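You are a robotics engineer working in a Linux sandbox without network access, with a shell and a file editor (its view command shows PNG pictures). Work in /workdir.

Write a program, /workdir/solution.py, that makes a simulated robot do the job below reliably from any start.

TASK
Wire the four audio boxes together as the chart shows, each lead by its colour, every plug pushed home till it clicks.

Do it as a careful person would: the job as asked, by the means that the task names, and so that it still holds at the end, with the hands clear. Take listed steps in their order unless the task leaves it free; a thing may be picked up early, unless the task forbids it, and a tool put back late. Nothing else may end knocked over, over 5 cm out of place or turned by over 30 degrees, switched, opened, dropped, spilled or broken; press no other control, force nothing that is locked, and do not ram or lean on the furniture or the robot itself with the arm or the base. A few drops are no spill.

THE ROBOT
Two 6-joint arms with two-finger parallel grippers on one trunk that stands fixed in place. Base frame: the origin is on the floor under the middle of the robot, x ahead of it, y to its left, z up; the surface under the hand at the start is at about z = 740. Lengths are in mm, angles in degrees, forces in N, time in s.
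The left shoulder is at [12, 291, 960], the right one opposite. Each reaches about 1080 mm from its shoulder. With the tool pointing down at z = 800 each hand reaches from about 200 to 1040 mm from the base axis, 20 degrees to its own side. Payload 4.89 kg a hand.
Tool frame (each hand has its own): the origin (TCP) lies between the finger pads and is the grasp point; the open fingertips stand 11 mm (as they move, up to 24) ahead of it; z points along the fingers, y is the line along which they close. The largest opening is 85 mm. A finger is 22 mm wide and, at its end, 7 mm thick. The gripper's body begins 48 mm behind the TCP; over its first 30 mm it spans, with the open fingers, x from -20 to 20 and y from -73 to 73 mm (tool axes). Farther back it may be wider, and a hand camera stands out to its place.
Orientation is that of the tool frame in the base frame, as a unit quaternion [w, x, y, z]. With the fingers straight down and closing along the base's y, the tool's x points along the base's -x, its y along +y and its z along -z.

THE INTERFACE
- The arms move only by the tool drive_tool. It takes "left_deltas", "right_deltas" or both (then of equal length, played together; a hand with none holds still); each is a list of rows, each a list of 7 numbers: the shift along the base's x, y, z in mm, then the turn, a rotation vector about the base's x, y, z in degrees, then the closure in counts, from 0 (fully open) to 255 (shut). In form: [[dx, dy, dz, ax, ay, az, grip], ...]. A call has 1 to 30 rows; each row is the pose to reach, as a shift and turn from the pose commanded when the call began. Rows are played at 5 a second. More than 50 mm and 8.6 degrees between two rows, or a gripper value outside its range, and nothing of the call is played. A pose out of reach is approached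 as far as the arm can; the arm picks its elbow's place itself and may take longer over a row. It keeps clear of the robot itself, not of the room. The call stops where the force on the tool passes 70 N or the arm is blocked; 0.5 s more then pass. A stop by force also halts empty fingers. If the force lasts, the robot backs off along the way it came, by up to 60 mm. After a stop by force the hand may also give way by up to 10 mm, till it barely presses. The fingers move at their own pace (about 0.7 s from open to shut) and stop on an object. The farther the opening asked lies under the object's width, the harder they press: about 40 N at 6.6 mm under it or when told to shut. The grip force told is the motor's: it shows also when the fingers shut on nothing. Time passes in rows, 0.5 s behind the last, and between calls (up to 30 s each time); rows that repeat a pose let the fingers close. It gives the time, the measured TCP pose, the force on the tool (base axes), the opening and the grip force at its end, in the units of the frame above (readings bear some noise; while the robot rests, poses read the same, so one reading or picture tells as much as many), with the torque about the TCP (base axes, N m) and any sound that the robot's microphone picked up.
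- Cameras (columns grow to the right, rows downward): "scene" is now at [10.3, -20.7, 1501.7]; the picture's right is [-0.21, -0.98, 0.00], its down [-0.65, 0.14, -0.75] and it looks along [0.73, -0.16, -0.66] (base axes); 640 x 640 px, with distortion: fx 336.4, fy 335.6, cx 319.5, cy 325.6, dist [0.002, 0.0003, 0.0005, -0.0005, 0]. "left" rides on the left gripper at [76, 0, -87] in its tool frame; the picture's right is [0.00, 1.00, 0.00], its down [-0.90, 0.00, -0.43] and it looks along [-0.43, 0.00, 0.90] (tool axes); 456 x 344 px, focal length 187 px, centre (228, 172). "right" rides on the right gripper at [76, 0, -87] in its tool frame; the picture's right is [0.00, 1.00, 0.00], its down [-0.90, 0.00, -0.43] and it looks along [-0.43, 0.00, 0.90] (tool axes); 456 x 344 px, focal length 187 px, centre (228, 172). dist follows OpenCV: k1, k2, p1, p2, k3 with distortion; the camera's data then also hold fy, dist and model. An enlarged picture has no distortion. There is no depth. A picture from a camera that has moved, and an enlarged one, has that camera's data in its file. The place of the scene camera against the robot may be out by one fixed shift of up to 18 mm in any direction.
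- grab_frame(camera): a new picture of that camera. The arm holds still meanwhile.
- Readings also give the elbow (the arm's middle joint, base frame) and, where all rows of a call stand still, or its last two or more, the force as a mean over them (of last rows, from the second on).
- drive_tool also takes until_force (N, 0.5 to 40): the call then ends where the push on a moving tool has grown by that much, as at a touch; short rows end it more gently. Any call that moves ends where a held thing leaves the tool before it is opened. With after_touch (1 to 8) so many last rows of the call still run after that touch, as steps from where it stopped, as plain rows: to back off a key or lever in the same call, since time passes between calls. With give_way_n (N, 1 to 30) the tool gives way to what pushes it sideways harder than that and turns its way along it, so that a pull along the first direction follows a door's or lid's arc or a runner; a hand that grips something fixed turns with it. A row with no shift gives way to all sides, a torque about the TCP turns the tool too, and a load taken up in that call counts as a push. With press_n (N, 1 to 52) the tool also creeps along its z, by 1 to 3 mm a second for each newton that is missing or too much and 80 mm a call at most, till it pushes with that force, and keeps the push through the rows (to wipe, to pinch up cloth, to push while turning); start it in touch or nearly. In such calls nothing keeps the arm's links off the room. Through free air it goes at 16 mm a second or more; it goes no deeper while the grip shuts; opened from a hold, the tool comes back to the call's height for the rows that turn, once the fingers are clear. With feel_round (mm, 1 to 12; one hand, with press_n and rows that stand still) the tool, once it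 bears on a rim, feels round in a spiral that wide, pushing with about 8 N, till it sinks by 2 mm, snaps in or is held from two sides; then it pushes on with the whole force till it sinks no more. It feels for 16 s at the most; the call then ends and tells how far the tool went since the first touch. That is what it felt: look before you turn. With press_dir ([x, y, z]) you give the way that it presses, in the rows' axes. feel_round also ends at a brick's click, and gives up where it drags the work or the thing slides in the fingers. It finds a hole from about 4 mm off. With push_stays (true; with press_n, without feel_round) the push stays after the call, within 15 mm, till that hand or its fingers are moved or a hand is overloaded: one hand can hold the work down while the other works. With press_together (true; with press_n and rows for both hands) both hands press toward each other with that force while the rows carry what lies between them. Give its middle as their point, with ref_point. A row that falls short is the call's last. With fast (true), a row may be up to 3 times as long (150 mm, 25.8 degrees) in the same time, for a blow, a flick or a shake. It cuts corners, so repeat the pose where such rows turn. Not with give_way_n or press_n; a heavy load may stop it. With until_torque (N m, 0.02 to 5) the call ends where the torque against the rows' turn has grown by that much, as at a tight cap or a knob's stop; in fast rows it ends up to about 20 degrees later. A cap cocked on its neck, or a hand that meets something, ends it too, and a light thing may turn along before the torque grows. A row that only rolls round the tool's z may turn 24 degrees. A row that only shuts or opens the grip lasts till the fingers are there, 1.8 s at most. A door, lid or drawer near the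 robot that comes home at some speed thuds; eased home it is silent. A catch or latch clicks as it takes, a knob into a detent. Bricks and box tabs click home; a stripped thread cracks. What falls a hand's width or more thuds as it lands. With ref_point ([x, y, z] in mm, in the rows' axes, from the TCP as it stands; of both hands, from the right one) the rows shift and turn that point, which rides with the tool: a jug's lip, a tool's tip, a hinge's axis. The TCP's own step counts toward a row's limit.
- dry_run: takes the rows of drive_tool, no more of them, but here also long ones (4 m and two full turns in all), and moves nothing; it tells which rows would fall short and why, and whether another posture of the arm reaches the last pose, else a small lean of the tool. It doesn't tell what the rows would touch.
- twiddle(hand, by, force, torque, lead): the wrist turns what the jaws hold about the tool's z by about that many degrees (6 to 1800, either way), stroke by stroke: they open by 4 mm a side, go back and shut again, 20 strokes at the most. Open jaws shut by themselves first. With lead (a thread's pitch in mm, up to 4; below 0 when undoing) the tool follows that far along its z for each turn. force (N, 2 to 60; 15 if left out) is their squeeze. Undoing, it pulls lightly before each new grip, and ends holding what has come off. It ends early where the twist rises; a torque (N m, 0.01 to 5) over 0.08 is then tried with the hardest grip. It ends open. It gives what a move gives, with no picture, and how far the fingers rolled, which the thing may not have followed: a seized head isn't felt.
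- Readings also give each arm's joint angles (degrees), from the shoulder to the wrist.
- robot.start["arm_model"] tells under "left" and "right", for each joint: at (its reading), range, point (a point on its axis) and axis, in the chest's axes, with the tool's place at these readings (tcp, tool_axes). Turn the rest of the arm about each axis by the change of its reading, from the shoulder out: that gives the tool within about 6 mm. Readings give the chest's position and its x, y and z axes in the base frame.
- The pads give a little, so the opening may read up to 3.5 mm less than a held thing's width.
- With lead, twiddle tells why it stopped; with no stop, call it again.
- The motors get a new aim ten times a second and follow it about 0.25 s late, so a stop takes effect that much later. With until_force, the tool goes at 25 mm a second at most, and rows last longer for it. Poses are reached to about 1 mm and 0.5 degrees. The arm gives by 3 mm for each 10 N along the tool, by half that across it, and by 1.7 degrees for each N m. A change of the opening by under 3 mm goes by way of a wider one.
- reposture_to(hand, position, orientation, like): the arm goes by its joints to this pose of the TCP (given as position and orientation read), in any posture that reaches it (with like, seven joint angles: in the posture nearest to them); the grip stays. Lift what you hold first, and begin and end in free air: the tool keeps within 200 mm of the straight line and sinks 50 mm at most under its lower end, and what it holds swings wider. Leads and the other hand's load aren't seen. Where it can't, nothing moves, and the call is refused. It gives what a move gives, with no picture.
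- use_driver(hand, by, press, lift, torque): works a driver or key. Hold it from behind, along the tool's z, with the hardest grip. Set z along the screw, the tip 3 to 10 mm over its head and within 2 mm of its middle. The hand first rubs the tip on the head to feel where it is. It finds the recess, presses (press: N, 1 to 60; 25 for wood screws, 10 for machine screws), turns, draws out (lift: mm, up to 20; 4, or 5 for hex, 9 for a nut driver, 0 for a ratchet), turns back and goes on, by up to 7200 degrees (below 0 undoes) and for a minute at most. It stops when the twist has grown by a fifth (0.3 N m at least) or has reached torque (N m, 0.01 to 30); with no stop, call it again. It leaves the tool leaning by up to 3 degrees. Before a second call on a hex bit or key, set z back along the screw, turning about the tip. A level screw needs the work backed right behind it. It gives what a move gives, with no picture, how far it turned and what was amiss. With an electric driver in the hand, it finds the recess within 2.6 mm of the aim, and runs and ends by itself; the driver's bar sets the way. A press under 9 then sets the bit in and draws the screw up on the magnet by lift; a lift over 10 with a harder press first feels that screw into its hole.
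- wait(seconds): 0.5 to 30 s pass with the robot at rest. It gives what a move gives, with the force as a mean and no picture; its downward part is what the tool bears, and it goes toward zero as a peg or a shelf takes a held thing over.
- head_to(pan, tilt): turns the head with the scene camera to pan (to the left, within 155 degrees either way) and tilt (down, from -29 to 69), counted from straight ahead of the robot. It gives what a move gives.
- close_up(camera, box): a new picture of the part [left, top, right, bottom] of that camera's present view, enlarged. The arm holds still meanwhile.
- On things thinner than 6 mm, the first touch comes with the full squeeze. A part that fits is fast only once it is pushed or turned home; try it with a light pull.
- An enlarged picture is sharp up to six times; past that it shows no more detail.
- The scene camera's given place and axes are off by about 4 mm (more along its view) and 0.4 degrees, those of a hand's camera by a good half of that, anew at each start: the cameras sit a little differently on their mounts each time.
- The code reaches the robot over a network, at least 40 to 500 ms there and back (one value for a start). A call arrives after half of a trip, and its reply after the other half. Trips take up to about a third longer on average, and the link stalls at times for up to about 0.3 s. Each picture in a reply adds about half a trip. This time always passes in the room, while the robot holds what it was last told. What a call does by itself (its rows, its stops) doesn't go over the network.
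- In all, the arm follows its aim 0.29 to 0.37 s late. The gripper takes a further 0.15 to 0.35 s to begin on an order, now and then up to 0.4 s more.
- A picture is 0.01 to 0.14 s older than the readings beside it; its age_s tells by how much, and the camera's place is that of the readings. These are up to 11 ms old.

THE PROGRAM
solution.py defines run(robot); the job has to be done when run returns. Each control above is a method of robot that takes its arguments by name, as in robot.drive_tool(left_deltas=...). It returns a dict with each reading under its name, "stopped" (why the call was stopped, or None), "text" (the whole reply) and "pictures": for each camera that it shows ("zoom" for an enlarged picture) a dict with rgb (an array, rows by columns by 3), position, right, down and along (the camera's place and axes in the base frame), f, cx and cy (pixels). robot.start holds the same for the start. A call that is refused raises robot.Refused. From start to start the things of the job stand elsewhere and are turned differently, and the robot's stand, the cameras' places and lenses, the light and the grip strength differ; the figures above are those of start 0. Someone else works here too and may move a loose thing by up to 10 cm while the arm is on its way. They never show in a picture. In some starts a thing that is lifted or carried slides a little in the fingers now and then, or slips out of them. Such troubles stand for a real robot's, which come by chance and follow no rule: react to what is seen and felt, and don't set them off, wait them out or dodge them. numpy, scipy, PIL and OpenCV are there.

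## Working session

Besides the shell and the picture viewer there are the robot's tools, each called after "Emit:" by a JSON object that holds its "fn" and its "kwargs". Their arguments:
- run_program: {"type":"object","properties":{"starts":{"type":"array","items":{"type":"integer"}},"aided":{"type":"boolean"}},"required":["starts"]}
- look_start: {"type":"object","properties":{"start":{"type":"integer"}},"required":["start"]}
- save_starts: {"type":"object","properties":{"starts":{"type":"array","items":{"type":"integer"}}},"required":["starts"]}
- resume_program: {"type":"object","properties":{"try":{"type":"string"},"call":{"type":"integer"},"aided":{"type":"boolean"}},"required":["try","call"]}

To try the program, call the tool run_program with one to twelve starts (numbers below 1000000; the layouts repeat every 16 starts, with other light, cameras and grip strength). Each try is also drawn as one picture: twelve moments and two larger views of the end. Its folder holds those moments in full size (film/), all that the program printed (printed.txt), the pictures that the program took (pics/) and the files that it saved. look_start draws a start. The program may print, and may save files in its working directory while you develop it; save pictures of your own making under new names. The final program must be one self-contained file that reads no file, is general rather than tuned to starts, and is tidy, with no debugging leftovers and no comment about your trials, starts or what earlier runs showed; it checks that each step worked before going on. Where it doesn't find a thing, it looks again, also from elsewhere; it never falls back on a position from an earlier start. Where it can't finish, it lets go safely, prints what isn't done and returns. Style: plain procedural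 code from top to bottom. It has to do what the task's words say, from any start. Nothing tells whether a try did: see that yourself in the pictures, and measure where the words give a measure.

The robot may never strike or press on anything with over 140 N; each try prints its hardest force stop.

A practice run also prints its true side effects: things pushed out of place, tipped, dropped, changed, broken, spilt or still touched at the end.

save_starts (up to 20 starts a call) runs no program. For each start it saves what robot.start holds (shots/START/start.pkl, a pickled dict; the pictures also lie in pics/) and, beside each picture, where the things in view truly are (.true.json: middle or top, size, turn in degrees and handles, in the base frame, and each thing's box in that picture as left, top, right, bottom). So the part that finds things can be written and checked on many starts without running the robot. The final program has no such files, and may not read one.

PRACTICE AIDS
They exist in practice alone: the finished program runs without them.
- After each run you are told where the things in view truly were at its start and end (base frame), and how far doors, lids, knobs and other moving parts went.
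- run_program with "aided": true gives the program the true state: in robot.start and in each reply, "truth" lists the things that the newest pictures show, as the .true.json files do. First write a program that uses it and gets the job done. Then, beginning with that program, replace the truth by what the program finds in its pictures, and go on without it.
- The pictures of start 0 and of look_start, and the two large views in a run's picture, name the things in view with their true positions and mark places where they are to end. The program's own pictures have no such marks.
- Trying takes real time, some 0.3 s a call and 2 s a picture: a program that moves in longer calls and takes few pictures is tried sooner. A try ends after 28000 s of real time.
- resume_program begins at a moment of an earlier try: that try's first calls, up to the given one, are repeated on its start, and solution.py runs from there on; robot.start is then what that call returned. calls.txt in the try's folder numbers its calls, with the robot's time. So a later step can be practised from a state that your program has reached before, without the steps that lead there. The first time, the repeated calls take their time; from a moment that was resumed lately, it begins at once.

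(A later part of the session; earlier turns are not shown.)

```bash
cd /workdir && cat p_plan.py p_see.py
```

```text
# ---------------------------------------------------------------- the order of the work

def wiring_of(socket):
    return next(pair for pair in WIRING if socket in pair)


def pair_cost(job, view, one, others):
    """For each of the other plugs, how unlikely it is to be on the same lead as this one."""
    costs = np.minimum(cord_costs(view, one, others, job["table"]), 25)
    return costs + [min(abs(np.linalg.norm(one["at"] - other["at"]) - 44) / 8, 4)
                    + min(4 * np.linalg.norm(one["axis"] - other["axis"]), 2) for other in others]


def leads_among(job, view, plugs):
    """Sorts loose plugs of one colour into leads, from left to right, each with its left plug first."""
    if len(plugs) < 3:
        leads = [plugs] if plugs else []
    else:
        costs = np.array([pair_cost(job, view, plug, plugs) for plug in plugs])
        order = min(itertools.permutations(range(len(plugs))),
                    key=lambda o: sum(costs[a, b] + costs[b, a] for a, b in zip(o[::2], o[1::2])))
        leads = [[plugs[k] for k in order[first:first + 2]] for first in (0, 2)]
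    leads = [sorted(lead, key=lambda plug: distance_right(job, plug["at"])) for lead in leads]
    return sorted(leads, key=lambda lead: np.mean([distance_right(job, plug["at"]) for plug in lead]))


def other_end(job, view, plugs, socket):
    """The loose plug at the other end of the lead that is plugged into this socket, or None."""
    colour = colour_of(socket)
    plugs = [plug for plug in plugs if plug["colour"] == colour]
    if sum(colour_of(other) == colour for other in job["seated"]) == 3 or not plugs:
        return plugs[0] if plugs else None
    costs = np.minimum(cord_costs(view, seated_plug(job, socket), plugs, job["table"]), 30)
    traced = costs.copy()
    for k, plug in enumerate(plugs):
        rest = plugs[:k] + plugs[k + 1:]
        if len(rest) == 2:
            costs[k] += pair_cost(job, view, rest[0], rest[1:])[0]
        stayed = [np.linalg.norm(plug["at"] - other["at"]) for other in job["bystanders"]]
        costs[k] += 12 * ramp(min(stayed, default=99), 25, 4)
    say(job, "  ends", traced.round(), costs.round())  # dbg
    best = int(costs.argmin())
    return plugs[best] if len(plugs) == 3 or traced[best] < 14 and costs[best] < 18 else None


def loop_of(job, pair):
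    """Points along the loop that a lead makes between two sockets."""
    first, last = (seated_plug(job, socket) for socket in pair)
    ends = [plug["at"] + PLUG_TAIL * plug["axis"] for plug in (first, last)]
    t = np.linspace(0, 1, 50)[:, None]
    for bulge in range(40, 260, 8):
        loop = ((1 - t) ** 3 * ends[0] + 3 * t * (1 - t) ** 2 * (ends[0] - bulge * first["axis"])
                + 3 * t ** 2 * (1 - t) * (ends[1] - bulge * last["axis"]) + t ** 3 * ends[1])
        if np.linalg.norm(np.diff(loop, axis=0), axis=1).sum() > PLUGS[first["colour"]]["cord"]:
            break
    return loop


def first_end(job, view, pair, lead, filled):
    """Which of a lead's sockets to begin with (0 or 1), and the cost of that. The other plug comes to lie
    beside the first, and should not do so under a seated one."""
    costs = []
    for end, (name, number) in enumerate(pair):
        plug = lead[-end]
        if "crowded" not in plug:
            plug["crowded"] = min(clutter(job, view, plug, (-14, 12), (9.5, 18)) / 40, 2.0)
        costs.append(3.0 * ((name, number + 1 - 2 * end) in filled) + plug["crowded"] + job["troubles"][pair[end]])
    return int(np.argmin(costs)), min(costs)


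def next_step(job, view, plugs):
    """The plug and socket to do next, or None where no fitting plug is seen. A begun lead is finished first;
    else the lead is taken whose loop will cover the fewest other plugs."""
    for pair in WIRING:
        for end in (0, 1):
            if pair[end] in job["seated"] and pair[1 - end] not in job["seated"]:
                plug = other_end(job, view, plugs, pair[end])
                return plug and (plug, pair[1 - end])
    leads = {}
    for colour in COLOURS:
        pairs = [pair for pair in WIRING if colour_of(pair[0]) == colour and pair[0] not in job["seated"]]
        found = leads_among(job, view, [plug for plug in plugs if plug["colour"] == colour])
        if len(found) == 1:
            pairs.sort(key=lambda pair: np.linalg.norm(loop_of(job, pair).mean(0) - found[0][0]["at"]))
        leads.update(zip(pairs, found))
    if not leads:
        return None
    loops = {pair: loop_of(job, pair) for pair in leads}
    covers = {(one, other): sum(np.exp(-(np.linalg.norm((loops[one] - plug["at"])[:, :2], axis=1).min() / 22) ** 2)
                                for plug in leads[other]) for one in leads for other in leads}

    def order_cost(order):
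        cost, filled = 0.0, set(job["seated"])
        for k, pair in enumerate(order):
            cost += first_end(job, view, pair, leads[pair], filled)[1] * (1.0 if k else 1.6)
            cost += sum(covers[pair, later] for later in order[k + 1:])
            filled |= set(pair)
        return cost + 0.3 * (len(leads[order[0]]) < 2)

    order = min(itertools.permutations(leads), key=order_cost)
    say(job, "order", [WIRING.index(p) for p in order], round(order_cost(order), 1), quiet=True)  # dbg
    pair = order[0]
    end = first_end(job, view, pair, leads[pair], job["seated"])[0]
    job["bystanders"] = [plug for other in leads if other != pair for plug in leads[other]
                         if plug["colour"] == colour_of(pair[0])]
    return leads[pair][-end], pair[end]


def look_from_hand(job):
    """Looks the table over with the hands' cameras, for plugs that the head camera misses."""
    views = []
    for right in (-170, -40, 90, 220, 350):
        spot = {"at": row_point(job, right, 70), "axis": heading(row_yaw(job))}
        place, axes = hover_pose(spot, 22)
        place = place - 70 * axes[:, 2]
        hand = min(job["mounts"].keys() & PARKED.keys(), key=lambda h: stretch(job, h, place, axes))
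        park(job)
        if in_reach(job, hand, [overhead(job, place), (place, axes)]):
            drive(job, hand, [overhead(job, place), (place, axes)], rest=2)
            views.append(look(job, hand, spot["at"], 1.6))
    return likeliest(job, [plug for view in views for plug in loose_plugs(job, view)])


def staging_plan(job, view, plug, socket):
    """A clear place to which one hand can take a plug, and from which a hand can plug it in."""
    middle, way = socket_pose(job, socket)
    for spot in free_spots(job, view, (plug["at"] + middle - 110 * way) / 2, plug["colour"])[:60:3]:
        onward = carry_plans(job, spot, middle - BODY_FRONT * way, way, socket)
        if onward and onward[0]["cost"] < 9:
            plan = reachable_plan(job, plug, spot["at"], spot["axis"])
            if plan:
                return dict(plan, spot=spot)
    return None


def work_on(job, view, plug, socket):
    """One go at a plug: frees it, moves it within reach, or plugs it in."""
    middle, way = socket_pose(job, socket)
    plan = reachable_plan(job, plug, middle - BODY_FRONT * way, way, socket) or staging_plan(job, view, plug, socket)
    say(job, plug["colour"], "s,d,yaw", round(distance_right(job, plug["at"])), round(distance_out(job, plug["at"])), round(wrap(yaw_of(plug["axis"]) - row_yaw(job))), "->", socket, plan and [plan[k] if k == "hand" else round(plan[k]) for k in ("hand", "pitch", "roll", "long", "room")], "staged" * bool(plan and "spot" in plan))  # dbg
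    seen = plan and inspect_plug(job, plan["hand"], plug, plan["pitch"])
    if not seen:
        return
    hand, pitch = plan["hand"], plan["pitch"]
    plug, close = seen
    others = without(close, plug, follow_cord(job, close, plug, 30))
    grip = best_grip(job, others, plug, pitch)
    if job["fumbled"] or grip[0] > 35 + 15 * job["troubles"][socket]:
        say(job, "  blocked", job["fumbled"], np.round(grip, 1), round(room_for_hand(job, *grip_pose(job, plug, pitch, grip[1]), grip[2]), 1))  # dbg
        job["fumbled"] = False
        draw_out(job, hand, plug, max(pitch, 22))
        return
    held = pick_up(job, hand, plug, others, pitch, grip)
    if held and "spot" in plan:
        lay_down(job, hand, held, plan["spot"])
    elif not held or not plug_in(job, hand, held, socket, plan["roll"]):
        job["fumbled"] = grip[0] > 8 or job["troubles"][socket] % 3 == 2
        if held and holds_plug(job, hand, plug["colour"]):
            lay_down(job, hand, held, plug)
        elif held:
            let_go(job, hand)


def wire_boxes(job):
    """Does the job as far as it can, and gives the reason where it has to stop early."""
    park(job)
    if not find_boxes(job):
        return "the row of boxes was not found"
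    for hand in 2 * list(PARKED):
        if hand not in job["mounts"] or "scene" not in job["mounts"]:
            measured = calibrate_hand(job, hand)
            park(job)
            if measured and "scene" not in job["mounts"]:
                calibrate_head(job, measured)
    if "scene" not in job["mounts"]:
        return "the cameras could not be lined up on the sockets"
    blind = 0
    for _ in range(45):
        view, plugs = survey(job)
        if len(job["seated"]) == 2 * len(WIRING):
            return None
        say(job, "survey", len(job["seated"]), [(p["colour"][0], round(p["score"], 1)) for p in plugs], quiet=len(plugs) + len(job["seated"]) == 12)  # dbg
        step = next_step(job, view, plugs)
        if step is None:
            plugs = look_from_hand(job)
            park(job)
            step = next_step(job, view, plugs)
        if step is None:
            blind += 1
            if blind == 3:
                return "a plug was not found"
            continue
        work_on(job, view, *step)
        job["troubles"][step[1]] += step[1] not in job["seated"]
        if job["troubles"][step[1]] > 9:
            return "a plug could not be put in"
    return "too many goes failed"


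def run(robot):
    job = {"robot": robot, "now": robot.start, "table": TABLE_HEIGHT, "grip": {hand: 0 for hand in PARKED},
           "lenses": {}, "mounts": {}, "casts": {}, "boxes": {}, "seated": set(), "bystanders": [],
           "troubles": {socket: 0 for pair in WIRING for socket in pair}, "clicked": False, "fumbled": False}
    for hand in PARKED:
        place, axes = pose_of(job, hand)
        lens = as_view(robot.start["pictures"][hand])
        job["lenses"][hand] = dict(lens, p=(lens["p"] - place) @ axes, R=axes.T @ lens["R"])
    reason = wire_boxes(job)
    park(job)
    empty = [f"{name} socket {number + 1}" for pair in WIRING for name, number in pair
             if (name, number) not in job["seated"]]
    if empty:
        print(f"Not finished, as {reason}. No plug has clicked home in: {', '.join(empty)}.")
    else:
        print("All twelve plugs have clicked home.")
    say(job, "troubles", [t for t in job["troubles"].values()])  # dbg
    finish_log()  # dbg
# ---------------------------------------------------------------- looking round

def set_row(job):
    """Fixes the line of the boxes' fronts, from which places on the table are counted."""
    x, y, yaw = job["boxes"]["tone control"]
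    job["row"] = (x, y, yaw + np.median([wrap(pose[2] - yaw) for pose in job["boxes"].values()]))


def row_yaw(job):
    return job["row"][2]


def row_point(job, right, out):
    """The table point so far to the right of the tone control's middle and so far in front of the row."""
    x, y, yaw = job["row"]
    return [x, y, job["table"]] + np.multiply.outer(right, heading(yaw - 90)) - np.multiply.outer(out, heading(yaw))


def distance_out(job, place):
    return (row_point(job, 0, 0) - place) @ heading(row_yaw(job))


def distance_right(job, place):
    return (place - row_point(job, 0, 0)) @ heading(row_yaw(job) - 90)


def socket_pose(job, socket):
    """A socket's middle and the way into it."""
    name, number = socket
    pose = job["boxes"][name]
    return socket_places(name, pose, job["table"] + SOCKET_HEIGHT)[number], heading(pose[2])


def colour_of(socket):
    return BOXES[socket[0]][socket[1]]


def seated_plug(job, socket):
    middle, way = socket_pose(job, socket)
    return {"colour": colour_of(socket), "at": middle - BODY_FRONT * way, "axis": way}


def look(job, camera, middle, zoom):
    """An enlarged picture round a point, with the camera's error taken out as far as it is known."""
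    lens, mount = job["lenses"][camera], job["mounts"].get(camera, np.zeros(6))
    if camera != "scene":
        place, axes = pose_of(job, camera)
        lens = dict(lens, p=place + axes @ lens["p"], R=axes @ lens["R"])
    whole = np.array(lens["rgb"].shape[1::-1])
    size = np.round(whole / zoom)
    corner = np.clip(np.round(project(corrected(lens, mount), middle) - size / 2), 0, whole - size)
    reply = job["robot"].close_up(camera=camera, box=[int(edge) for edge in np.r_[corner, corner + size]])
    view = dict(corrected(as_view(reply["pictures"]["zoom"]), mount), cast=job["casts"].get(camera))
    note(job, view, camera)  # dbg
    return view


def row_guesses(view, table):
    """Poses that the tone control may have, from each blue box top that has a green one beside it."""
    x, y = np.meshgrid(np.arange(100, 1400, 4.0), np.arange(-1000, 1000, 4.0))
    grid = np.dstack([x, y, np.full_like(x, table + BOX_HEIGHT)])
    red, green, blue = np.log(cv2.GaussianBlur(sample(view, grid), (0, 0), 1.0) + 6).transpose(2, 0, 1)
    tops = []
    for mask in ((blue - red > 0.35) & (blue - green > 0.17), (green - red > 0.25) & (green - blue > -0.1)):
        labels, count = ndimage.label(ndimage.binary_opening(mask, iterations=2))
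        tops.append([grid[labels == k].mean(0) for k in range(1, count + 1) if 250 < (labels == k).sum() < 2600])
    pairs = sorted(itertools.product(*tops), key=lambda pair: abs(np.linalg.norm(pair[1] - pair[0]) - 190))
    guesses = []
    for blue_top, green_top in pairs[:3]:
        yaw = yaw_of(green_top - blue_top) + 90
        guesses.append(np.r_[(blue_top - BOX_DEPTH / 2 * heading(yaw))[:2], wrap(yaw)])
    return guesses


def locate_box(job, view, name, guess, searches, needed=None):
    """Fits a box at a guess, trying the searches (reach, swing) in turn until enough of its rings agree.
    Gives its pose and the share of each ring that agrees, or None."""
    height = job["table"] + SOCKET_HEIGHT
    taken = [place for other, pose in job["boxes"].items() if other != name
             for place in socket_places(other, pose, height)]
    needed = needed or sum(0.2 if (name, k) in job["seated"] else 0.45 for k in range(len(BOXES[name])))
    for reach, swing in searches:
        pose = search_box(view, name, guess, height, reach, swing, taken)[0] if reach else guess
        pose, agreed = fit_box(view, name, pose, height)
        if agreed.sum() >= needed:
            return pose, agreed
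    return None


def find_boxes(job):
    """Finds the row of boxes with the head camera, turning the head where it must."""
    robot = job["robot"]
    pan, tilt = robot.start["head pan, tilt"]
    for aside in (0, -25, 25, -50, 50):
        if aside:
            robot.head_to(pan=pan + aside, tilt=tilt)
        job["lenses"]["scene"] = as_view(robot.grab_frame(camera="scene")["pictures"]["scene"])
        for guess in row_guesses(job["lenses"]["scene"], job["table"]):
            job["boxes"] = {}
            for name, right in (("tone control", 0), ("headphone amp", 190), ("converter", -180), ("battery", 330)):
                guess = job["boxes"].get("tone control", guess)
                near = guess + right * heading(guess[2] - 90)
                view = look(job, "scene", np.r_[near[:2], job["table"] + SOCKET_HEIGHT], 5)
                found = locate_box(job, view, name, near, ((50, 18), (130, 35)))
                say(job, "box", name, near.round(), found and (found[0].round(1), found[1].round(1)))  # dbg
                if not found:
                    break
                job["boxes"][name] = found[0]
                if name == "tone control":
                    job["casts"]["scene"] = white_cast(view, name, found[0], job["table"] + SOCKET_HEIGHT)
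            else:
                set_row(job)
                return True
    job["boxes"] = {}
    return False


def calibrate_hand(job, hand):
    """Looks at the rings from several sides to learn how a hand's camera sits on its mount.
    Gives the poses of the boxes that it measured, or None."""
    height = job["table"] + SOCKET_HEIGHT
    middle = (socket_pose(job, ("tone control", 4))[0] + socket_pose(job, ("headphone amp", 0))[0]) / 2
    sightings, boxes, casts, sides, waypoints = [], {}, [], set(), [overhead(job, middle)]
    for aside, pitch, ahead in ((0, 45, 0.15), (30, 40, 0.3), (10, 22, 0.55), (-10, 58, 0.0), (-30, 40, 0.3)):
        axes = tool_axes(row_yaw(job) + aside, pitch)
        for distance in range(170, 320, 10):
            place = middle - axes @ (HAND_CAMERA + distance * unit([-ahead, 0, 1]))
            if place[2] > job["table"] + 95 and stretch(job, hand, place, axes) < 795:
                break
        if not in_reach(job, hand, waypoints + [(place, axes)]):
            continue
        drive(job, hand, waypoints + [(place, axes)], opening=24, rest=2)
        waypoints = []
        for name in ("tone control", "headphone amp"):
            guess = boxes.get(name, job["boxes"][name])
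            view = look(job, hand, 0.8 * np.r_[guess[:2], height] + 0.2 * middle, distance / 85)
            pose = search_box(view, name, guess, height, 12 if name in boxes else 45, 6)[0]
            pose, agreed = fit_box(view, name, pose, height)
            say(job, "  calview", aside, pitch, distance, name[:4], agreed.round(1))  # dbg
            if (agreed > 0.5).sum() >= 2 and agreed.mean() > 0.45:
                boxes[name] = pose
                sides.add(aside)
                sightings.append((view, name, *ring_rays(view, name, pose, height)))
                if any(share > 0.5 and colour == "white" for share, colour in zip(agreed, BOXES[name])):
                    casts.append(white_cast(view, name, pose, height))
    if len(sides) < 2 or not casts:
        return None
    mount, fitted, poses, error = fit_mount(sightings, boxes, height, 2.5, (0.1 if job["mounts"] else 2.0, 5.0))
    say(job, "cal", hand, mount.round(2), round(fitted, 2), {n[:4]: p.round(1) for n, p in poses.items()}, round(error, 2), len(sightings), np.median(casts, 0).round(2))  # dbg
    if error > 0.3:
        return None
    job["mounts"][hand], job["casts"][hand], job["table"] = mount, np.median(casts, 0), fitted - SOCKET_HEIGHT
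    return poses


def calibrate_head(job, measured):
    """Learns the head camera's error from boxes that a hand's camera has measured."""
    height, sightings = job["table"] + SOCKET_HEIGHT, []
    for name in measured:
        view = look(job, "scene", np.r_[job["boxes"][name][:2], height], 6)
        found = locate_box(job, view, name, job["boxes"][name], ((8, 3),))
        if found:
            sightings.append((view, name, *ring_rays(view, name, found[0], height)))
    if not sightings:
        return
    mount, _, _, error = fit_mount(sightings, measured, height, 10.0, (0.02, 0.02))
    say(job, "cal scene", mount.round(2), round(error, 2))  # dbg
    if error > 0.5:
        return
    job["mounts"]["scene"] = mount
    shift = np.mean([measured[name] - job["boxes"][name] for name in measured], axis=0)
    job["boxes"] = {name: measured.get(name, pose + shift) for name, pose in job["boxes"].items()}
    set_row(job)


def loose_plugs(job, view):
    """The plugs that a picture shows on the table by the boxes."""
    grid = row_point(job, *np.meshgrid(np.arange(-350, 520.0), np.arange(-30, 320.0)))
    allowed = np.ones(grid.shape[:2], bool)
    for name, pose in job["boxes"].items():
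        local = (grid - [pose[0], pose[1], 0]) @ turn(UP, pose[2])
        half = (len(BOXES[name]) - 1) * SOCKET_STEP / 2 + BOX_MARGIN
        allowed &= (local[..., 0] < -4) | (local[..., 0] > BOX_DEPTH) | (np.abs(local[..., 1]) > half)
    plugs = find_plugs(view, grid, allowed, job["table"])
    for socket in job["seated"]:
        seated = seated_plug(job, socket)
        sight = unit(seated["at"] - view["p"])
        plugs = [plug for plug in plugs if plug["colour"] != seated["colour"]
                 or np.linalg.norm(np.cross(plug["at"] - seated["at"], sight)) > 9]
    return likeliest(job, plugs)


def likeliest(job, plugs):
    """The best of these plugs, each once, and of each colour no more than are still loose."""
    kept = []
    for plug in sorted(plugs, key=lambda p: -p["score"]):
        colours = [colour_of(socket) for socket in job["seated"]] + [other["colour"] for other in kept]
        if colours.count(plug["colour"]) < 4 and all(np.linalg.norm(plug["at"] - other["at"]) > 11 for other in kept
                                                     if other["colour"] == plug["colour"]):
            kept.append(plug)
    return kept


def survey(job):
    """Parks the hands and looks over the table: places the boxes anew, notes sockets that have come empty,
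    and gives a picture of the table and the loose plugs."""
    park(job)
    views = [look(job, "scene", row_point(job, 80, 130), 2.8)]
    views += [look(job, "scene", row_point(job, right, 95), 5.5) for right in (-150, 80, 310)]
    for name, pose in job["boxes"].items():
        middle = np.r_[pose[:2], job["table"] + SOCKET_HEIGHT]
        view = min(views[1:], key=lambda v: abs(project(v, middle)[0] - v["rgb"].shape[1] / 2))
        found = locate_box(job, view, name, pose, ((0, 0), (30, 10)))
        if not found and any((name, k) not in job["seated"] for k in range(len(BOXES[name]))):
            found = locate_box(job, look(job, "scene", middle, 4.5), name, pose, ((30, 10), (130, 35)))
        say(job, "  ", name[:4], found and ((found[0] - pose).round(1), found[1].round(1)), quiet=True)  # dbg
        if found:
            job["boxes"][name] = found[0]
            job["seated"] -= {(name, k) for k in np.flatnonzero(found[1] > 0.85)}
    view = merged(views, row_point(job, -400, -60), row_yaw(job), (970, 430))
    return view, loose_plugs(job, view)
```

```bash
cd /workdir && cat p_plug.py p_box.py; cat lg.sh pics.py ph.py rp.py ed.py; ls runs
```

```text
# ---------------------------------------------------------------- plugs and cords

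def ramp(value, low, high):
    return np.clip((value - low) / (high - low), 0.0, 1.0)


def paint_layers(view):
    """Soft masks of the picture, judged against the wood nearby: white, red, yellow, black, and any grey."""
    if "layers" not in view:
        logs = np.log(cv2.GaussianBlur(view["rgb"], (0, 0), 0.6) + 4)
        warm, gold = logs[..., 0] - logs[..., 1] - view["cast"][0], logs[..., 1] - logs[..., 2] - view["cast"][1]
        bright = logs[..., 1] > max(np.log(50), np.percentile(logs[..., 1], 85) - 0.6)
        wooden = (bright & (warm + gold > 0.14) & (warm < 0.4) & (gold < 0.6)).astype(np.float32)
        weight = cv2.blur(wooden, (71, 71)) + 0.02

        def nearby(image):
            usual = np.median(image[wooden > 0] if wooden.any() else image)
            return (cv2.blur(np.float32(image * wooden), (71, 71)) + 0.02 * usual) / weight

        level = logs[..., 1] - nearby(logs[..., 1])
        tint = (warm + gold) / np.clip(nearby(warm + gold), 0.18, 0.4)
        grey = ramp(tint, 0.6, 0.35) * ramp(warm + gold, -0.4, -0.25)
        view["layers"] = np.dstack([
            grey * ramp(level, -0.45, -0.2),
            ramp(warm - 0.5 * np.maximum(gold - 0.2, 0), 0.4, 0.7) * ramp(level + warm, -1.0, -0.7),
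            ramp(gold - nearby(gold), 0.25, 0.5) * ramp(warm, 0.5, 0.35) * ramp(level, -0.9, -0.6),
            ramp(level + np.maximum(warm, 0), -0.6, -1.0),
            grey]).astype(np.float32)
    return view["layers"]


def paints_at(view, points):
    return sample(view, points, paint_layers(view))


def merged(views, corner, yaw, size):
    """Joins pictures from one eye into a picture of the table as from above, the later ones over the earlier.
    It begins at a corner, has the heading yaw upward and spans size (mm)."""
    eye, scale = views[0]["p"], 1.5
    axes = np.column_stack([heading(yaw - 90), -heading(yaw), -UP])
    offset = (corner - eye) @ axes
    right, down = np.meshgrid(*[(np.arange(int(side * scale)) + 0.5) / scale for side in size])
    points = corner + right[..., None] * axes[:, 0] + down[..., None] * axes[:, 1]
    layers = np.zeros(right.shape + (5,), np.float32)
    for view in views:
        seen = in_view(view, points, 2)
        layers[seen] = paints_at(view, points[seen])
    return {"rgb": layers, "layers": layers, "p": eye, "R": axes, "f": scale * offset[2], "fy": scale * offset[2],
            "cx": -scale * offset[0], "cy": -scale * offset[1], "dist": None}


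def without(view, plug, cord):
    """The view with one plug and its cord wiped out, so that only other things are left."""
    own, radius = COLOURS.index(plug["colour"]), PLUGS[plug["colour"]]["radius"]
    layers = paint_layers(view).copy()
    side = unit(np.cross(UP, plug["axis"]))
    angles = np.radians(np.arange(0, 360, 15))[:, None]
    ring = np.cos(angles) * side + np.sin(angles) * np.cross(plug["axis"], side)
    tip = BODY_FRONT + PLUGS[plug["colour"]]["pin"]
    for ends, width, wiped in (((BODY_RIM - 3.5, BODY_FRONT + 1), radius + 1.3, [own, 3]),
                               ((PLUG_TAIL - 2, BODY_RIM), 5.2, [own, 3]), ((BODY_FRONT, tip + 2), 4.6, [0, 3])):
        points = np.vstack([plug["at"] + end * plug["axis"] + width * ring for end in ends])
        mask = np.zeros(layers.shape[:2], np.uint8)
        cv2.fillConvexPoly(mask, cv2.convexHull(project(view, points).astype(np.int32)), 1)
        layers[..., wiped] *= 1 - mask[..., None]
    thickness = int(7.5 * view["f"] / ((cord[0] - view["p"]) @ view["R"][:, 2]))
    mask = cv2.polylines(np.zeros_like(mask), [project(view, cord).astype(np.int32)], False, 1, thickness)
    layers[..., [own, 3]] *= 1 - mask[..., None]
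    return dict(view, layers=layers)


def plug_scores(view, colour, middles, yaws):
    """How well a level plug fits the pictures for each middle and heading (about 2 at best)."""
    radius, own = PLUGS[colour]["radius"], COLOURS.index(colour)
    sight = unit(view["p"] - middles.mean(0))
    axes = np.array([heading(yaw) for yaw in yaws])
    sides = np.cross(axes, sight)
    sides /= np.linalg.norm(sides, axis=1)[:, None]
    fronts = np.cross(sides, axes)

    def mean(along, across, lift):
        spots = np.array([(a, b) for a in along for b in across])
        offsets = spots[:, 0, None] * axes[:, None] + spots[:, 1, None] * sides[:, None] + lift * fronts[:, None]
        return paints_at(view, middles[:, None, None] + offsets).mean(2)

    body = mean((-11, -6, 0, 6, 11), (2 - radius, 0, radius - 2), 2.0)[..., own]
    flanks = mean((-9, 0, 9), (-radius - 3, radius + 3), 0.0)[..., own]
    relief = mean((-18, -20, -21.5), (-1, 1), 2.0)[..., 3]
    cord = mean((-27, -30), (0,), 0.0)[..., own]
    pin = mean((21, 23), (-1, 1), 1.0)
    shoulders = mean((21, 24), (-radius, radius), 0.0)[..., own]
    metal = pin[..., 4] - (0 if colour == "white" else pin[..., own])
    return body * (1.0 + 0.7 * relief + 0.15 * cord + 0.2 * metal) - 0.4 * flanks - 0.3 * shoulders


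def best_plug(view, colour, near, reach, yaws):
    """The plug that fits best within reach of a place: its colour, middle, axis and score."""
    for step, span in ((2.0, reach), (0.7, 2.1)):
        dx, dy = np.meshgrid(*[np.arange(-span, span + 0.01, step)] * 2)
        middles = near + np.column_stack([dx.ravel(), dy.ravel(), np.zeros(dx.size)])
        scores = plug_scores(view, colour, middles, yaws)
        i, j = np.unravel_index(scores.argmax(), scores.shape)
        near, yaws, yaw = middles[i], yaws[j] + np.arange(-8, 8.1, 2), yaws[j]
    return {"colour": colour, "at": near, "axis": heading(yaw), "score": float(scores.max())}


def find_plugs(view, grid, allowed, table):
    """The plugs that lie on a millimetre grid of table points."""
    disc = cv2.getStructuringElement(cv2.MORPH_ELLIPSE, (11, 11)).astype(np.float32)
    paints = paints_at(view, grid * [1, 1, 0] + (table + 6.5) * UP)
    on_wood = cv2.blur(paints.max(2), (51, 51)) < 0.72
    plugs = []
    for own, colour in enumerate(COLOURS):
        points = grid * [1, 1, 0] + (table + PLUGS[colour]["radius"]) * UP
        solid = cv2.filter2D(np.ascontiguousarray(paints[..., own]), -1, disc / disc.sum())
        sparse = cv2.blur(solid, (51, 51)) < 0.45
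        solid = np.where(allowed & sparse & on_wood & (solid > 0.7), cv2.GaussianBlur(solid, (0, 0), 4), 0)
        for _ in range(20):
            spot = np.unravel_index(solid.argmax(), solid.shape)
            if solid[spot] == 0:
                break
            plug = best_plug(view, colour, points[spot], 10, np.arange(0, 360, 10.0))
            cv2.circle(solid, spot[::-1], 9, 0, -1)
            if plug["score"] > 1.25:
                plugs.append(plug)
                offsets = points - plug["at"]
                solid[(np.abs(offsets @ plug["axis"]) < 18) & (np.abs(offsets @ np.cross(UP, plug["axis"])) < 9)] = 0
    return plugs


def cord_costs(view, start, ends, table):
    """Follows the cord from one plug; for each of the other plugs, how badly it fits as the far end."""
    colour, step = start["colour"], 4.0
    own, length = COLOURS.index(colour), PLUGS[colour]["cord"]
    eye = view["p"]

    def flat_tail(plug):
        line = plug["at"] + np.outer([PLUG_TAIL, PLUG_TAIL - 10], plug["axis"])
        line = eye + (line - eye) * ((table + 4 - eye[2]) / (line[:, 2] - eye[2]))[:, None]
        return line[0], np.radians(yaw_of(line[1] - line[0]))

    place, angle = flat_tail(start)
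    places, angles, costs = place[None], np.array([angle]), np.zeros(1)
    tails = [flat_tail(plug) for plug in ends]
    best = np.full(len(ends), 99.0)
    bends = np.radians([-27, -17, -9, -4, 0, 4, 9, 17, 27])
    for count in range(1, int((length + 50) / step)):
        angles = (angles[:, None] + bends).ravel()
        moves = step * np.column_stack([np.cos(angles), np.sin(angles), np.zeros(len(angles))])
        places = np.repeat(places, len(bends), 0) + moves
        paints = paints_at(view, places[:, None] - moves[:, None] * np.array([0, 0.5])[:, None]).mean(1)
        missing = np.clip(1 - 1.4 * paints[:, own] - 0.6 * np.delete(paints[:, :3], own, 1).max(1), 0, 1)
        costs = (costs[:, None] + 2.0 * bends ** 2).ravel() + missing
        order = np.argsort(costs)
        cells = np.round(np.column_stack([places[order, :2] / 2, np.degrees(angles[order]) % 360 / 12]))
        keep = order[np.sort(np.unique(cells @ [1e6, 1e2, 1], return_index=True)[1])[:500]]
        places, angles, costs = places[keep], angles[keep], costs[keep]
        for k, (tail, way) in enumerate(tails):
            miss = np.linalg.norm(places - tail, axis=1) / 4 + 3 * (1 + np.cos(angles - way))
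            best[k] = min(best[k], (costs + miss).min() + max(abs(count * step - length) - 25, 0) / 4)
    return best


def outline_circles(colour):
    """A plug's outline as seen from behind, as circles round its axis. For each: its place along the axis,
    its radius, the outline's normal there (degrees from the axis in the picture) and the layer inside."""
    radius, own = PLUGS[colour]["radius"], COLOURS.index(colour)
    front = [(BODY_FRONT - 0.5, radius - 0.1, angle, own) for angle in (3, 9, 16, 24, 33, 43, 54)]
    flank = [(along, radius, 88, own) for along in np.linspace(BODY_RIM, BODY_FRONT - 2, 7)]
    rear = [(BODY_RIM, radius, angle, own) for angle in (97, 104, 111, 118)]
    relief = [(RELIEF[0], RELIEF[1], angle, 3) for angle in (6, 20, 40, 65)]
    cone = [(RELIEF[0] + t * (RELIEF[2] - RELIEF[0]), RELIEF[1] + t * (RELIEF[3] - RELIEF[1]), 98, 3)
            for t in (0.4, 0.65, 0.9)]
    half = np.array(front + flank + rear + relief + cone)
    return np.vstack([half, half * [1, 1, -1, 1]])


def outline_pixels(view, plug, circles, normals):
    """The outermost pixel of each circle along its normal."""
    side = unit(np.cross(UP, plug["axis"]))
    angles = np.radians(np.arange(0, 360, 3))[:, None]
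    out = np.cos(angles) * side + np.sin(angles) * np.cross(plug["axis"], side)
    pixels = project(view, plug["at"] + circles[:, 0, None, None] * plug["axis"] + circles[:, 1, None, None] * out)
    return pixels[np.arange(len(circles)), (pixels * normals[:, None]).sum(2).argmax(1)]


def outline_edges(view, plug, circles, reach):
    """The picture's edges within reach (mm) of a plug's outline: pixels, outward normals, which were found."""
    ahead = np.diff(project(view, [plug["at"], plug["at"] + plug["axis"]]), axis=0)[0]
    angles = np.radians(yaw_of(ahead) + circles[:, 2])
    normals = np.column_stack([np.cos(angles), np.sin(angles)])
    pixels = outline_pixels(view, plug, circles, normals)
    scale = view["f"] / ((plug["at"] - view["p"]) @ view["R"][:, 2])
    depths = np.arange(-reach - 1.2, reach + 1.21, 0.05)
    lines = (pixels[:, None] + normals[:, None] * (depths * scale)[:, None] - 0.5).astype(np.float32)
    shades = cv2.remap(cv2.GaussianBlur(view["rgb"], (0, 0), 0.7), lines, None, cv2.INTER_CUBIC)
    paint = cv2.remap(paint_layers(view), lines, None, cv2.INTER_LINEAR)
    paint = ndimage.uniform_filter1d(paint[np.arange(len(circles)), :, circles[:, 3].astype(int)], 15, axis=1)
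    slope = np.linalg.norm(shades[:, 28:-20] - shades[:, 20:-28], axis=2)
    slope = ndimage.gaussian_filter1d(slope, 1.5, axis=1)
    strength = slope * (0.15 + paint[:, 8:-40]) * (1.3 - paint[:, 40:-8])
    strength[slope < ndimage.maximum_filter1d(slope, 7, axis=1)] = 0
    strength[:, [0, -1]] = 0
    found = pixels + normals * (depths[24:-24][strength.argmax(1)] * scale)[:, None]
    return found, normals, (strength.max(1) > 5) / scale


def fit_plug(view, guess, trust, held=False):
    """Fits a plug's outline to a picture. trust: the guess's spread ahead, sideways, up (mm) and in
    heading and tilt (degrees). Gives the plug, with the share of its outline that agrees as "fit"."""
    side = unit(np.cross(UP, guess["axis"]))
    frame = np.array([guess["axis"], side, np.cross(guess["axis"], side)])
    circles = outline_circles(guess["colour"])
    if held:
        circles = circles[(np.abs(circles[:, 2]) < 80) | (circles[:, 3] == 3)]

    def posed(x):
        return dict(guess, at=guess["at"] + x[:3] @ frame, axis=unit(np.r_[1, np.tan(np.radians(x[3:]))] @ frame))

    x = np.zeros(5)
    for reach in (3.0, 1.8, 1.0, 0.6):
        found, normals, to_mm = outline_edges(view, posed(x), circles, reach)

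        def misfit(y):
            return ((outline_pixels(view, posed(y), circles, normals) - found) * normals).sum(1) * to_mm

        def weighed(y):
            errors = misfit(y) / (0.3 * reach)
            return np.r_[np.sign(errors) * np.sqrt(np.log1p(errors ** 2)), y / trust]

        x = least_squares(weighed, x, max_nfev=25).x
    return dict(posed(x), fit=float(((to_mm > 0) & (np.abs(misfit(x)) < 0.3)).mean()))


# ---------------------------------------------------------------- boxes and sockets

def socket_places(name, pose, height):
    """The middles of a box's sockets, left to right. A pose is x, y and the heading into the box."""
    count = len(BOXES[name])
    steps = (np.arange(count) - (count - 1) / 2) * SOCKET_STEP
    return np.array([pose[0], pose[1], height]) + steps[:, None] * heading(pose[2] - 90)


def paint_of(rgb):
    """Tells white, red and yellow paint apart."""
    green, blue = rgb[..., 1] / (rgb[..., 0] + 1), rgb[..., 2] / (rgb[..., 0] + 1)
    return np.where(green < 0.52, "red", np.where(blue < 0.58 * green, "yellow", "white"))


def ring_scores(view, points, yaw):
    """For each colour, how well a socket's ring shows round each of these points (0 to 1)."""
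    bright = np.log(view["rgb"][..., 0] + 8)
    side = heading(yaw - 90)
    scores = {colour: 0.0 for colour in PLUGS}
    paints = paint_of(view["rgb"])
    masks = np.dstack([cv2.dilate((paints == colour).astype(np.uint8), np.ones((2, 2))) for colour in PLUGS])
    masks = masks.astype(np.float32)
    for angle in np.radians(np.arange(0, 360, 30)):
        out = np.cos(angle) * side + np.sin(angle) * UP
        inner, band, outer = (sample(view, points + r * out, bright) for r in (6.0, RING_RADIUS, 12.5))
        contrast = np.clip(band - np.maximum(inner, outer), 0.0, 0.45) / (0.45 * 12)
        painted = sample(view, points + RING_RADIUS * out, masks)
        for k, colour in enumerate(PLUGS):
            scores[colour] = scores[colour] + contrast * painted[..., k]
    return scores


def search_box(view, name, guess, height, reach, swing, taken=()):
    """The pose near a guess at which the box's rings show best, and their mean score.
    taken: the places of other boxes' sockets."""
    count = len(BOXES[name])
    span = int(reach + count * SOCKET_STEP / 2)
    depth = int(reach + count * SOCKET_STEP / 2 * np.sin(np.radians(swing))) + 1
    across, ahead = np.meshgrid(np.arange(-span, span + 1.0), np.arange(-depth, depth + 1.0))
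    grid = np.array([guess[0], guess[1], height]) + across[..., None] * heading(guess[2] - 90) \
        + ahead[..., None] * heading(guess[2])
    scores = ring_scores(view, grid, guess[2])
    for place in taken:
        for colour in scores:
            scores[colour][np.linalg.norm(grid - place, axis=2) < 20] = 0
    near = (np.abs(across) <= reach) & (np.abs(ahead) <= reach)
    best = (-1.0, guess)
    for angle in sorted(np.arange(-swing, swing + 0.1, 1.0), key=abs):
        total = 0.0
        for k, colour in enumerate(BOXES[name]):
            step = (k - (count - 1) / 2) * SOCKET_STEP
            shift = np.float32([[1, 0, -step * np.cos(np.radians(angle))], [0, 1, -step * np.sin(np.radians(angle))]])
            total = total + cv2.warpAffine(np.float32(scores[colour]), shift, across.shape[::-1])
        total = cv2.GaussianBlur(total, (0, 0), 0.7) * near / count
        spot = np.unravel_index(total.argmax(), total.shape)
        if total[spot] > best[0]:
            best = (float(total[spot]), np.array([grid[spot][0], grid[spot][1], guess[2] + angle]))
    return best[1], best[0]


def ring_rays(view, name, pose, height):
    """Rays (camera axes) through the middle line of the painted rings, and the socket that each belongs to."""
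    angles = np.radians(np.arange(0, 360, 10))
    out = np.cos(angles)[:, None] * heading(pose[2] - 90) + np.sin(angles)[:, None] * UP
    radii = np.arange(5.2, 13.35, 0.1)
    rays, owners = [], []
    for k, middle in enumerate(socket_places(name, pose, height)):
        points = middle + out[:, None] * radii[:, None]
        colours = sample(view, points)
        for direction, line, seen in zip(out, colours, in_view(view, points, 2).all(1)):
            level = line[:, 0]
            peak = int(ndimage.uniform_filter1d(level, 21).argmax())
            if not seen or not 18 <= peak <= len(radii) - 19 or paint_of(line[peak]) != BOXES[name][k]:
                continue
            top, low_in, low_out = level[peak - 5:peak + 6].mean(), level[:peak].min(), level[peak:].min()
            if top + 8 < 1.4 * (max(low_in, low_out) + 8):
                continue
            edges = []
            for way, low in ((-1, low_in), (1, low_out)):
                run = level[peak::way] - (top + low) / 2
                i = int(np.argmax(run < 0))
                if i > 0:
                    edges.append(radii[peak] + way * 0.1 * (i - 1 + run[i - 1] / (run[i - 1] - run[i])))
            if len(edges) == 2 and 1.7 < edges[1] - edges[0] < 3.7:
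                rays.append((middle + direction * np.mean(edges) - view["p"]) @ view["R"])
                owners.append(k)
    return np.reshape(rays, (-1, 3)), np.array(owners, int)


def ring_misfit(place, axes, rays, owners, name, pose, height):
    """How far (mm, on the box's front) each ray passes from its ring's middle line."""
    middles = socket_places(name, pose, height)[owners]
    normal, directions = heading(pose[2]), rays @ axes.T
    hits = place + directions * (((middles - place) @ normal) / (directions @ normal))[:, None]
    return np.linalg.norm(hits - middles, axis=1) - RING_RADIUS


def fit_box(view, name, pose, height):
    """Refines a box's pose in one picture. Also gives, for each socket, the share of its ring that agrees."""
    start, agreed = np.array(pose, float), np.zeros(len(BOXES[name]))
    for _ in range(3):
        rays, owners = ring_rays(view, name, pose, height)
        if len(rays) < 12:
            return start, agreed * 0

        def misfit(x):
            return np.r_[ring_misfit(view["p"], view["R"], rays, owners, name, x, height), [0.05, 0.05, 0.4] * (x - start)]

        fit = least_squares(misfit, pose, loss="soft_l1", f_scale=0.15)
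        pose = fit.x
        agreed = np.bincount(owners[np.abs(fit.fun[:len(rays)]) < 0.5], minlength=len(agreed)) / 36
    return pose, agreed


def white_cast(view, name, pose, height):
    """The camera's colour cast (log ratios red/green and green/blue), read off a box's white rings."""
    rays, owners = ring_rays(view, name, pose, height)
    white = np.array(BOXES[name])[owners] == "white"
    logs = np.log(sample(view, view["p"] + rays[white] @ view["R"].T) + 4)
    return np.median(logs[:, :2] - logs[:, 1:], axis=0) - 0.055


def fit_mount(sightings, boxes, height, shift, slack):
    """Fits a camera's error on its mount to the rings that it saw, with the boxes' poses and the sockets'
    height. shift (mm) tells how far the camera may be off, slack how far the height and the boxes may be."""
    names = sorted({name for _, name, _, _ in sightings})
    start = np.concatenate([np.zeros(6), [height]] + [boxes[name] for name in names])
    spread = np.r_[[0.4] * 3, [shift] * 3, slack[0], [slack[1]] * (len(start) - 7)]

    def misfit(x):
        poses, errors = dict(zip(names, x[7:].reshape(-1, 3))), []
        for view, name, rays, owners in sightings:
            camera = corrected(view, x[:6])
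            errors.append(ring_misfit(camera["p"], camera["R"], rays, owners, name, poses[name], x[6]))
        return np.concatenate(errors)

    def weighed(x):
        errors = misfit(x)
        return np.r_[errors / (1 + (errors / 0.3) ** 2) ** 0.25, 0.4 * (x - start) / spread]

    x = least_squares(weighed, start, x_scale=np.minimum(spread, 1.0)).x
    return x[:6], x[6], dict(zip(names, x[7:].reshape(-1, 3))), float(np.median(np.abs(misfit(x))))


def corrected(view, mount):
    """The view with the camera's error on its mount (turn in degrees, shift in mm, camera axes) taken out."""
    return dict(view, R=view["R"] @ Rotation.from_rotvec(mount[:3], degrees=True).as_matrix(),
                p=view["p"] + view["R"] @ mount[3:])


#!/bin/bash
# lg.sh run [t0 t1]
f=$(ls -d /workdir/runs/*$1 | tail -1)/log.txt
if [ -n "$2" ]; then awk -v a=$2 -v b=$3 '$1>=a && $1<=b' $f | grep -v "^ *[0-9]*    \(conv\|tone\|head\|batt\) (((" | cut -c1-190
else grep -v "^ *[0-9]*    \(conv\|tone\|head\|batt\)\|push" $f | cut -c1-170; fi
import sys,re,glob,os,cv2,numpy as np
from mont import mont
# pics.py run t0 t1 [cols] [scale] [filter]
run=glob.glob('runs/*'+sys.argv[1])[-1]; t0,t1=float(sys.argv[2]),float(sys.argv[3])
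cols=int(sys.argv[4]) if len(sys.argv)>4 else 4; sc=float(sys.argv[5]) if len(sys.argv)>5 else 1
ts=[float(l.split()[1]) for l in open(run+'/calls.txt') if 'close_up' in l or 'grab_frame' in l]
ns=[int(os.path.basename(f).split('_')[0]) for f in glob.glob(run+'/pics/*.png')]
T=dict(zip(sorted(n for n in ns if n),ts))
ims=[]
for f in sorted(glob.glob(run+'/pics/*.png')):
    n=int(os.path.basename(f).split('_')[0])
    if t0<=T.get(n,-1)<=t1:
        im=cv2.imread(f)
        if len(sys.argv)>6 and (sys.argv[6]=='s')!=(im.shape[0]==640): continue
        k=456*sc/im.shape[1]; im=cv2.resize(im,None,fx=k,fy=k,interpolation=cv2.INTER_AREA)
        cv2.putText(im,f'{n} t={T[n]:.0f}',(4,16),0,.55,(255,0,255),2); ims.append(im)
print(len(ims)); cv2.imwrite('v/a.png',mont(ims[:24],cols))
# ph.py run t[s|h][k] ... : chosen pictures; s2 = third scene picture of that survey
import sys,re
from rp import *
from mont import mont
S=shots(sys.argv[1]); ims=[]
for a in sys.argv[2:]:
    m=re.match(r'(\d+)([sh])(\d*)',a); L=at(S,int(m[1]),'scene' if m[2]=='s' else 'hand'); s=L[min(int(m[3] or 0),len(L)-1)]
    im=cv2.imread(s['file'])
    if m[2]=='s': im=im[80:563]
    im=cv2.resize(im,(456,344),interpolation=cv2.INTER_AREA); cv2.putText(im,f"{sys.argv[1][-2:]} t={s['t']:.0f}",(4,16),0,.6,(255,0,255),2); ims.append(im)
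cv2.imwrite('v/a.png',mont(ims,3 if len(ims) in(3,5,6,9) else 4))
# replay helpers
for f in ('p_head','p_geo','p_box','p_plug','p_arm','p_see','p_act','p_plan'): exec(open(f+'.py').read())
from dev import *
import pickle,time,sys
def say(job,*w,quiet=False): print(*w)
def shots(run):
    run=glob.glob('runs/*'+run)[-1]; out=[]
    files=sorted((f for f in glob.glob(run+'/pics/*_zoom.png')),key=lambda f:int(os.path.basename(f).split('_')[0]))
    with open(run+'/states.pkl','rb') as f:
        try:
            while 1:
                n,cam,v,job=pickle.load(f); out.append(dict(cam=cam,view=v,job=job,t=job['now']['clock'],file=files[n-1] if n<=len(files) else None))
        except EOFError: pass
    return out
def V(s): return dict(s['view'],rgb=cv2.imread(s['file'])[:,:,::-1].astype(np.float32))
def at(S,t,cam=None): 
    S=[s for s in S if cam is None or (s['cam']=='scene')==(cam=='scene')]
    b=min(S,key=lambda s:abs(s['t']-t)); return [s for s in S if s['t']==b['t']]
def sub(f,a,b,n=1):
    s=open(f).read(); assert a in s,(f,a); open(f,'w').write(s.replace(a,b) if n==0 else s.replace(a,b,n))
def func(f,name,new):
    import re
    s=open(f).read(); m=re.search(r'^def '+name+r'\(.*?(?=^\S|\Z)',s.replace('\n\n\n','\n\n\n'),re.S|re.M)
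    i=s.index('def '+name+'('); m=re.compile(r'\n\n\n(?=\S|\Z)').search(s,i); j=m.end() if m else len(s)
    open(f,'w').write(s[:i]+(new.strip('\n')+'\n\n\n' if new else '')+s[j:])
002_start0
003_start0
004_start0
004_start1
004_start10
004_start11
004_start2
004_start3
004_start4
004_start5
004_start6
004_start7
004_start8
004_start9
005_start12
005_start13
005_start14
005_start15
006_start0
007_start0
008_start0
009_start16
009_start19
010_start32
010_start33
010_start34
010_start36
010_start37
010_start38
011_start49
011_start50
011_start51
011_start52
011_start55
011_start56
011_start57
011_start58
011_start59
011_start60
011_start61
011_start62
```

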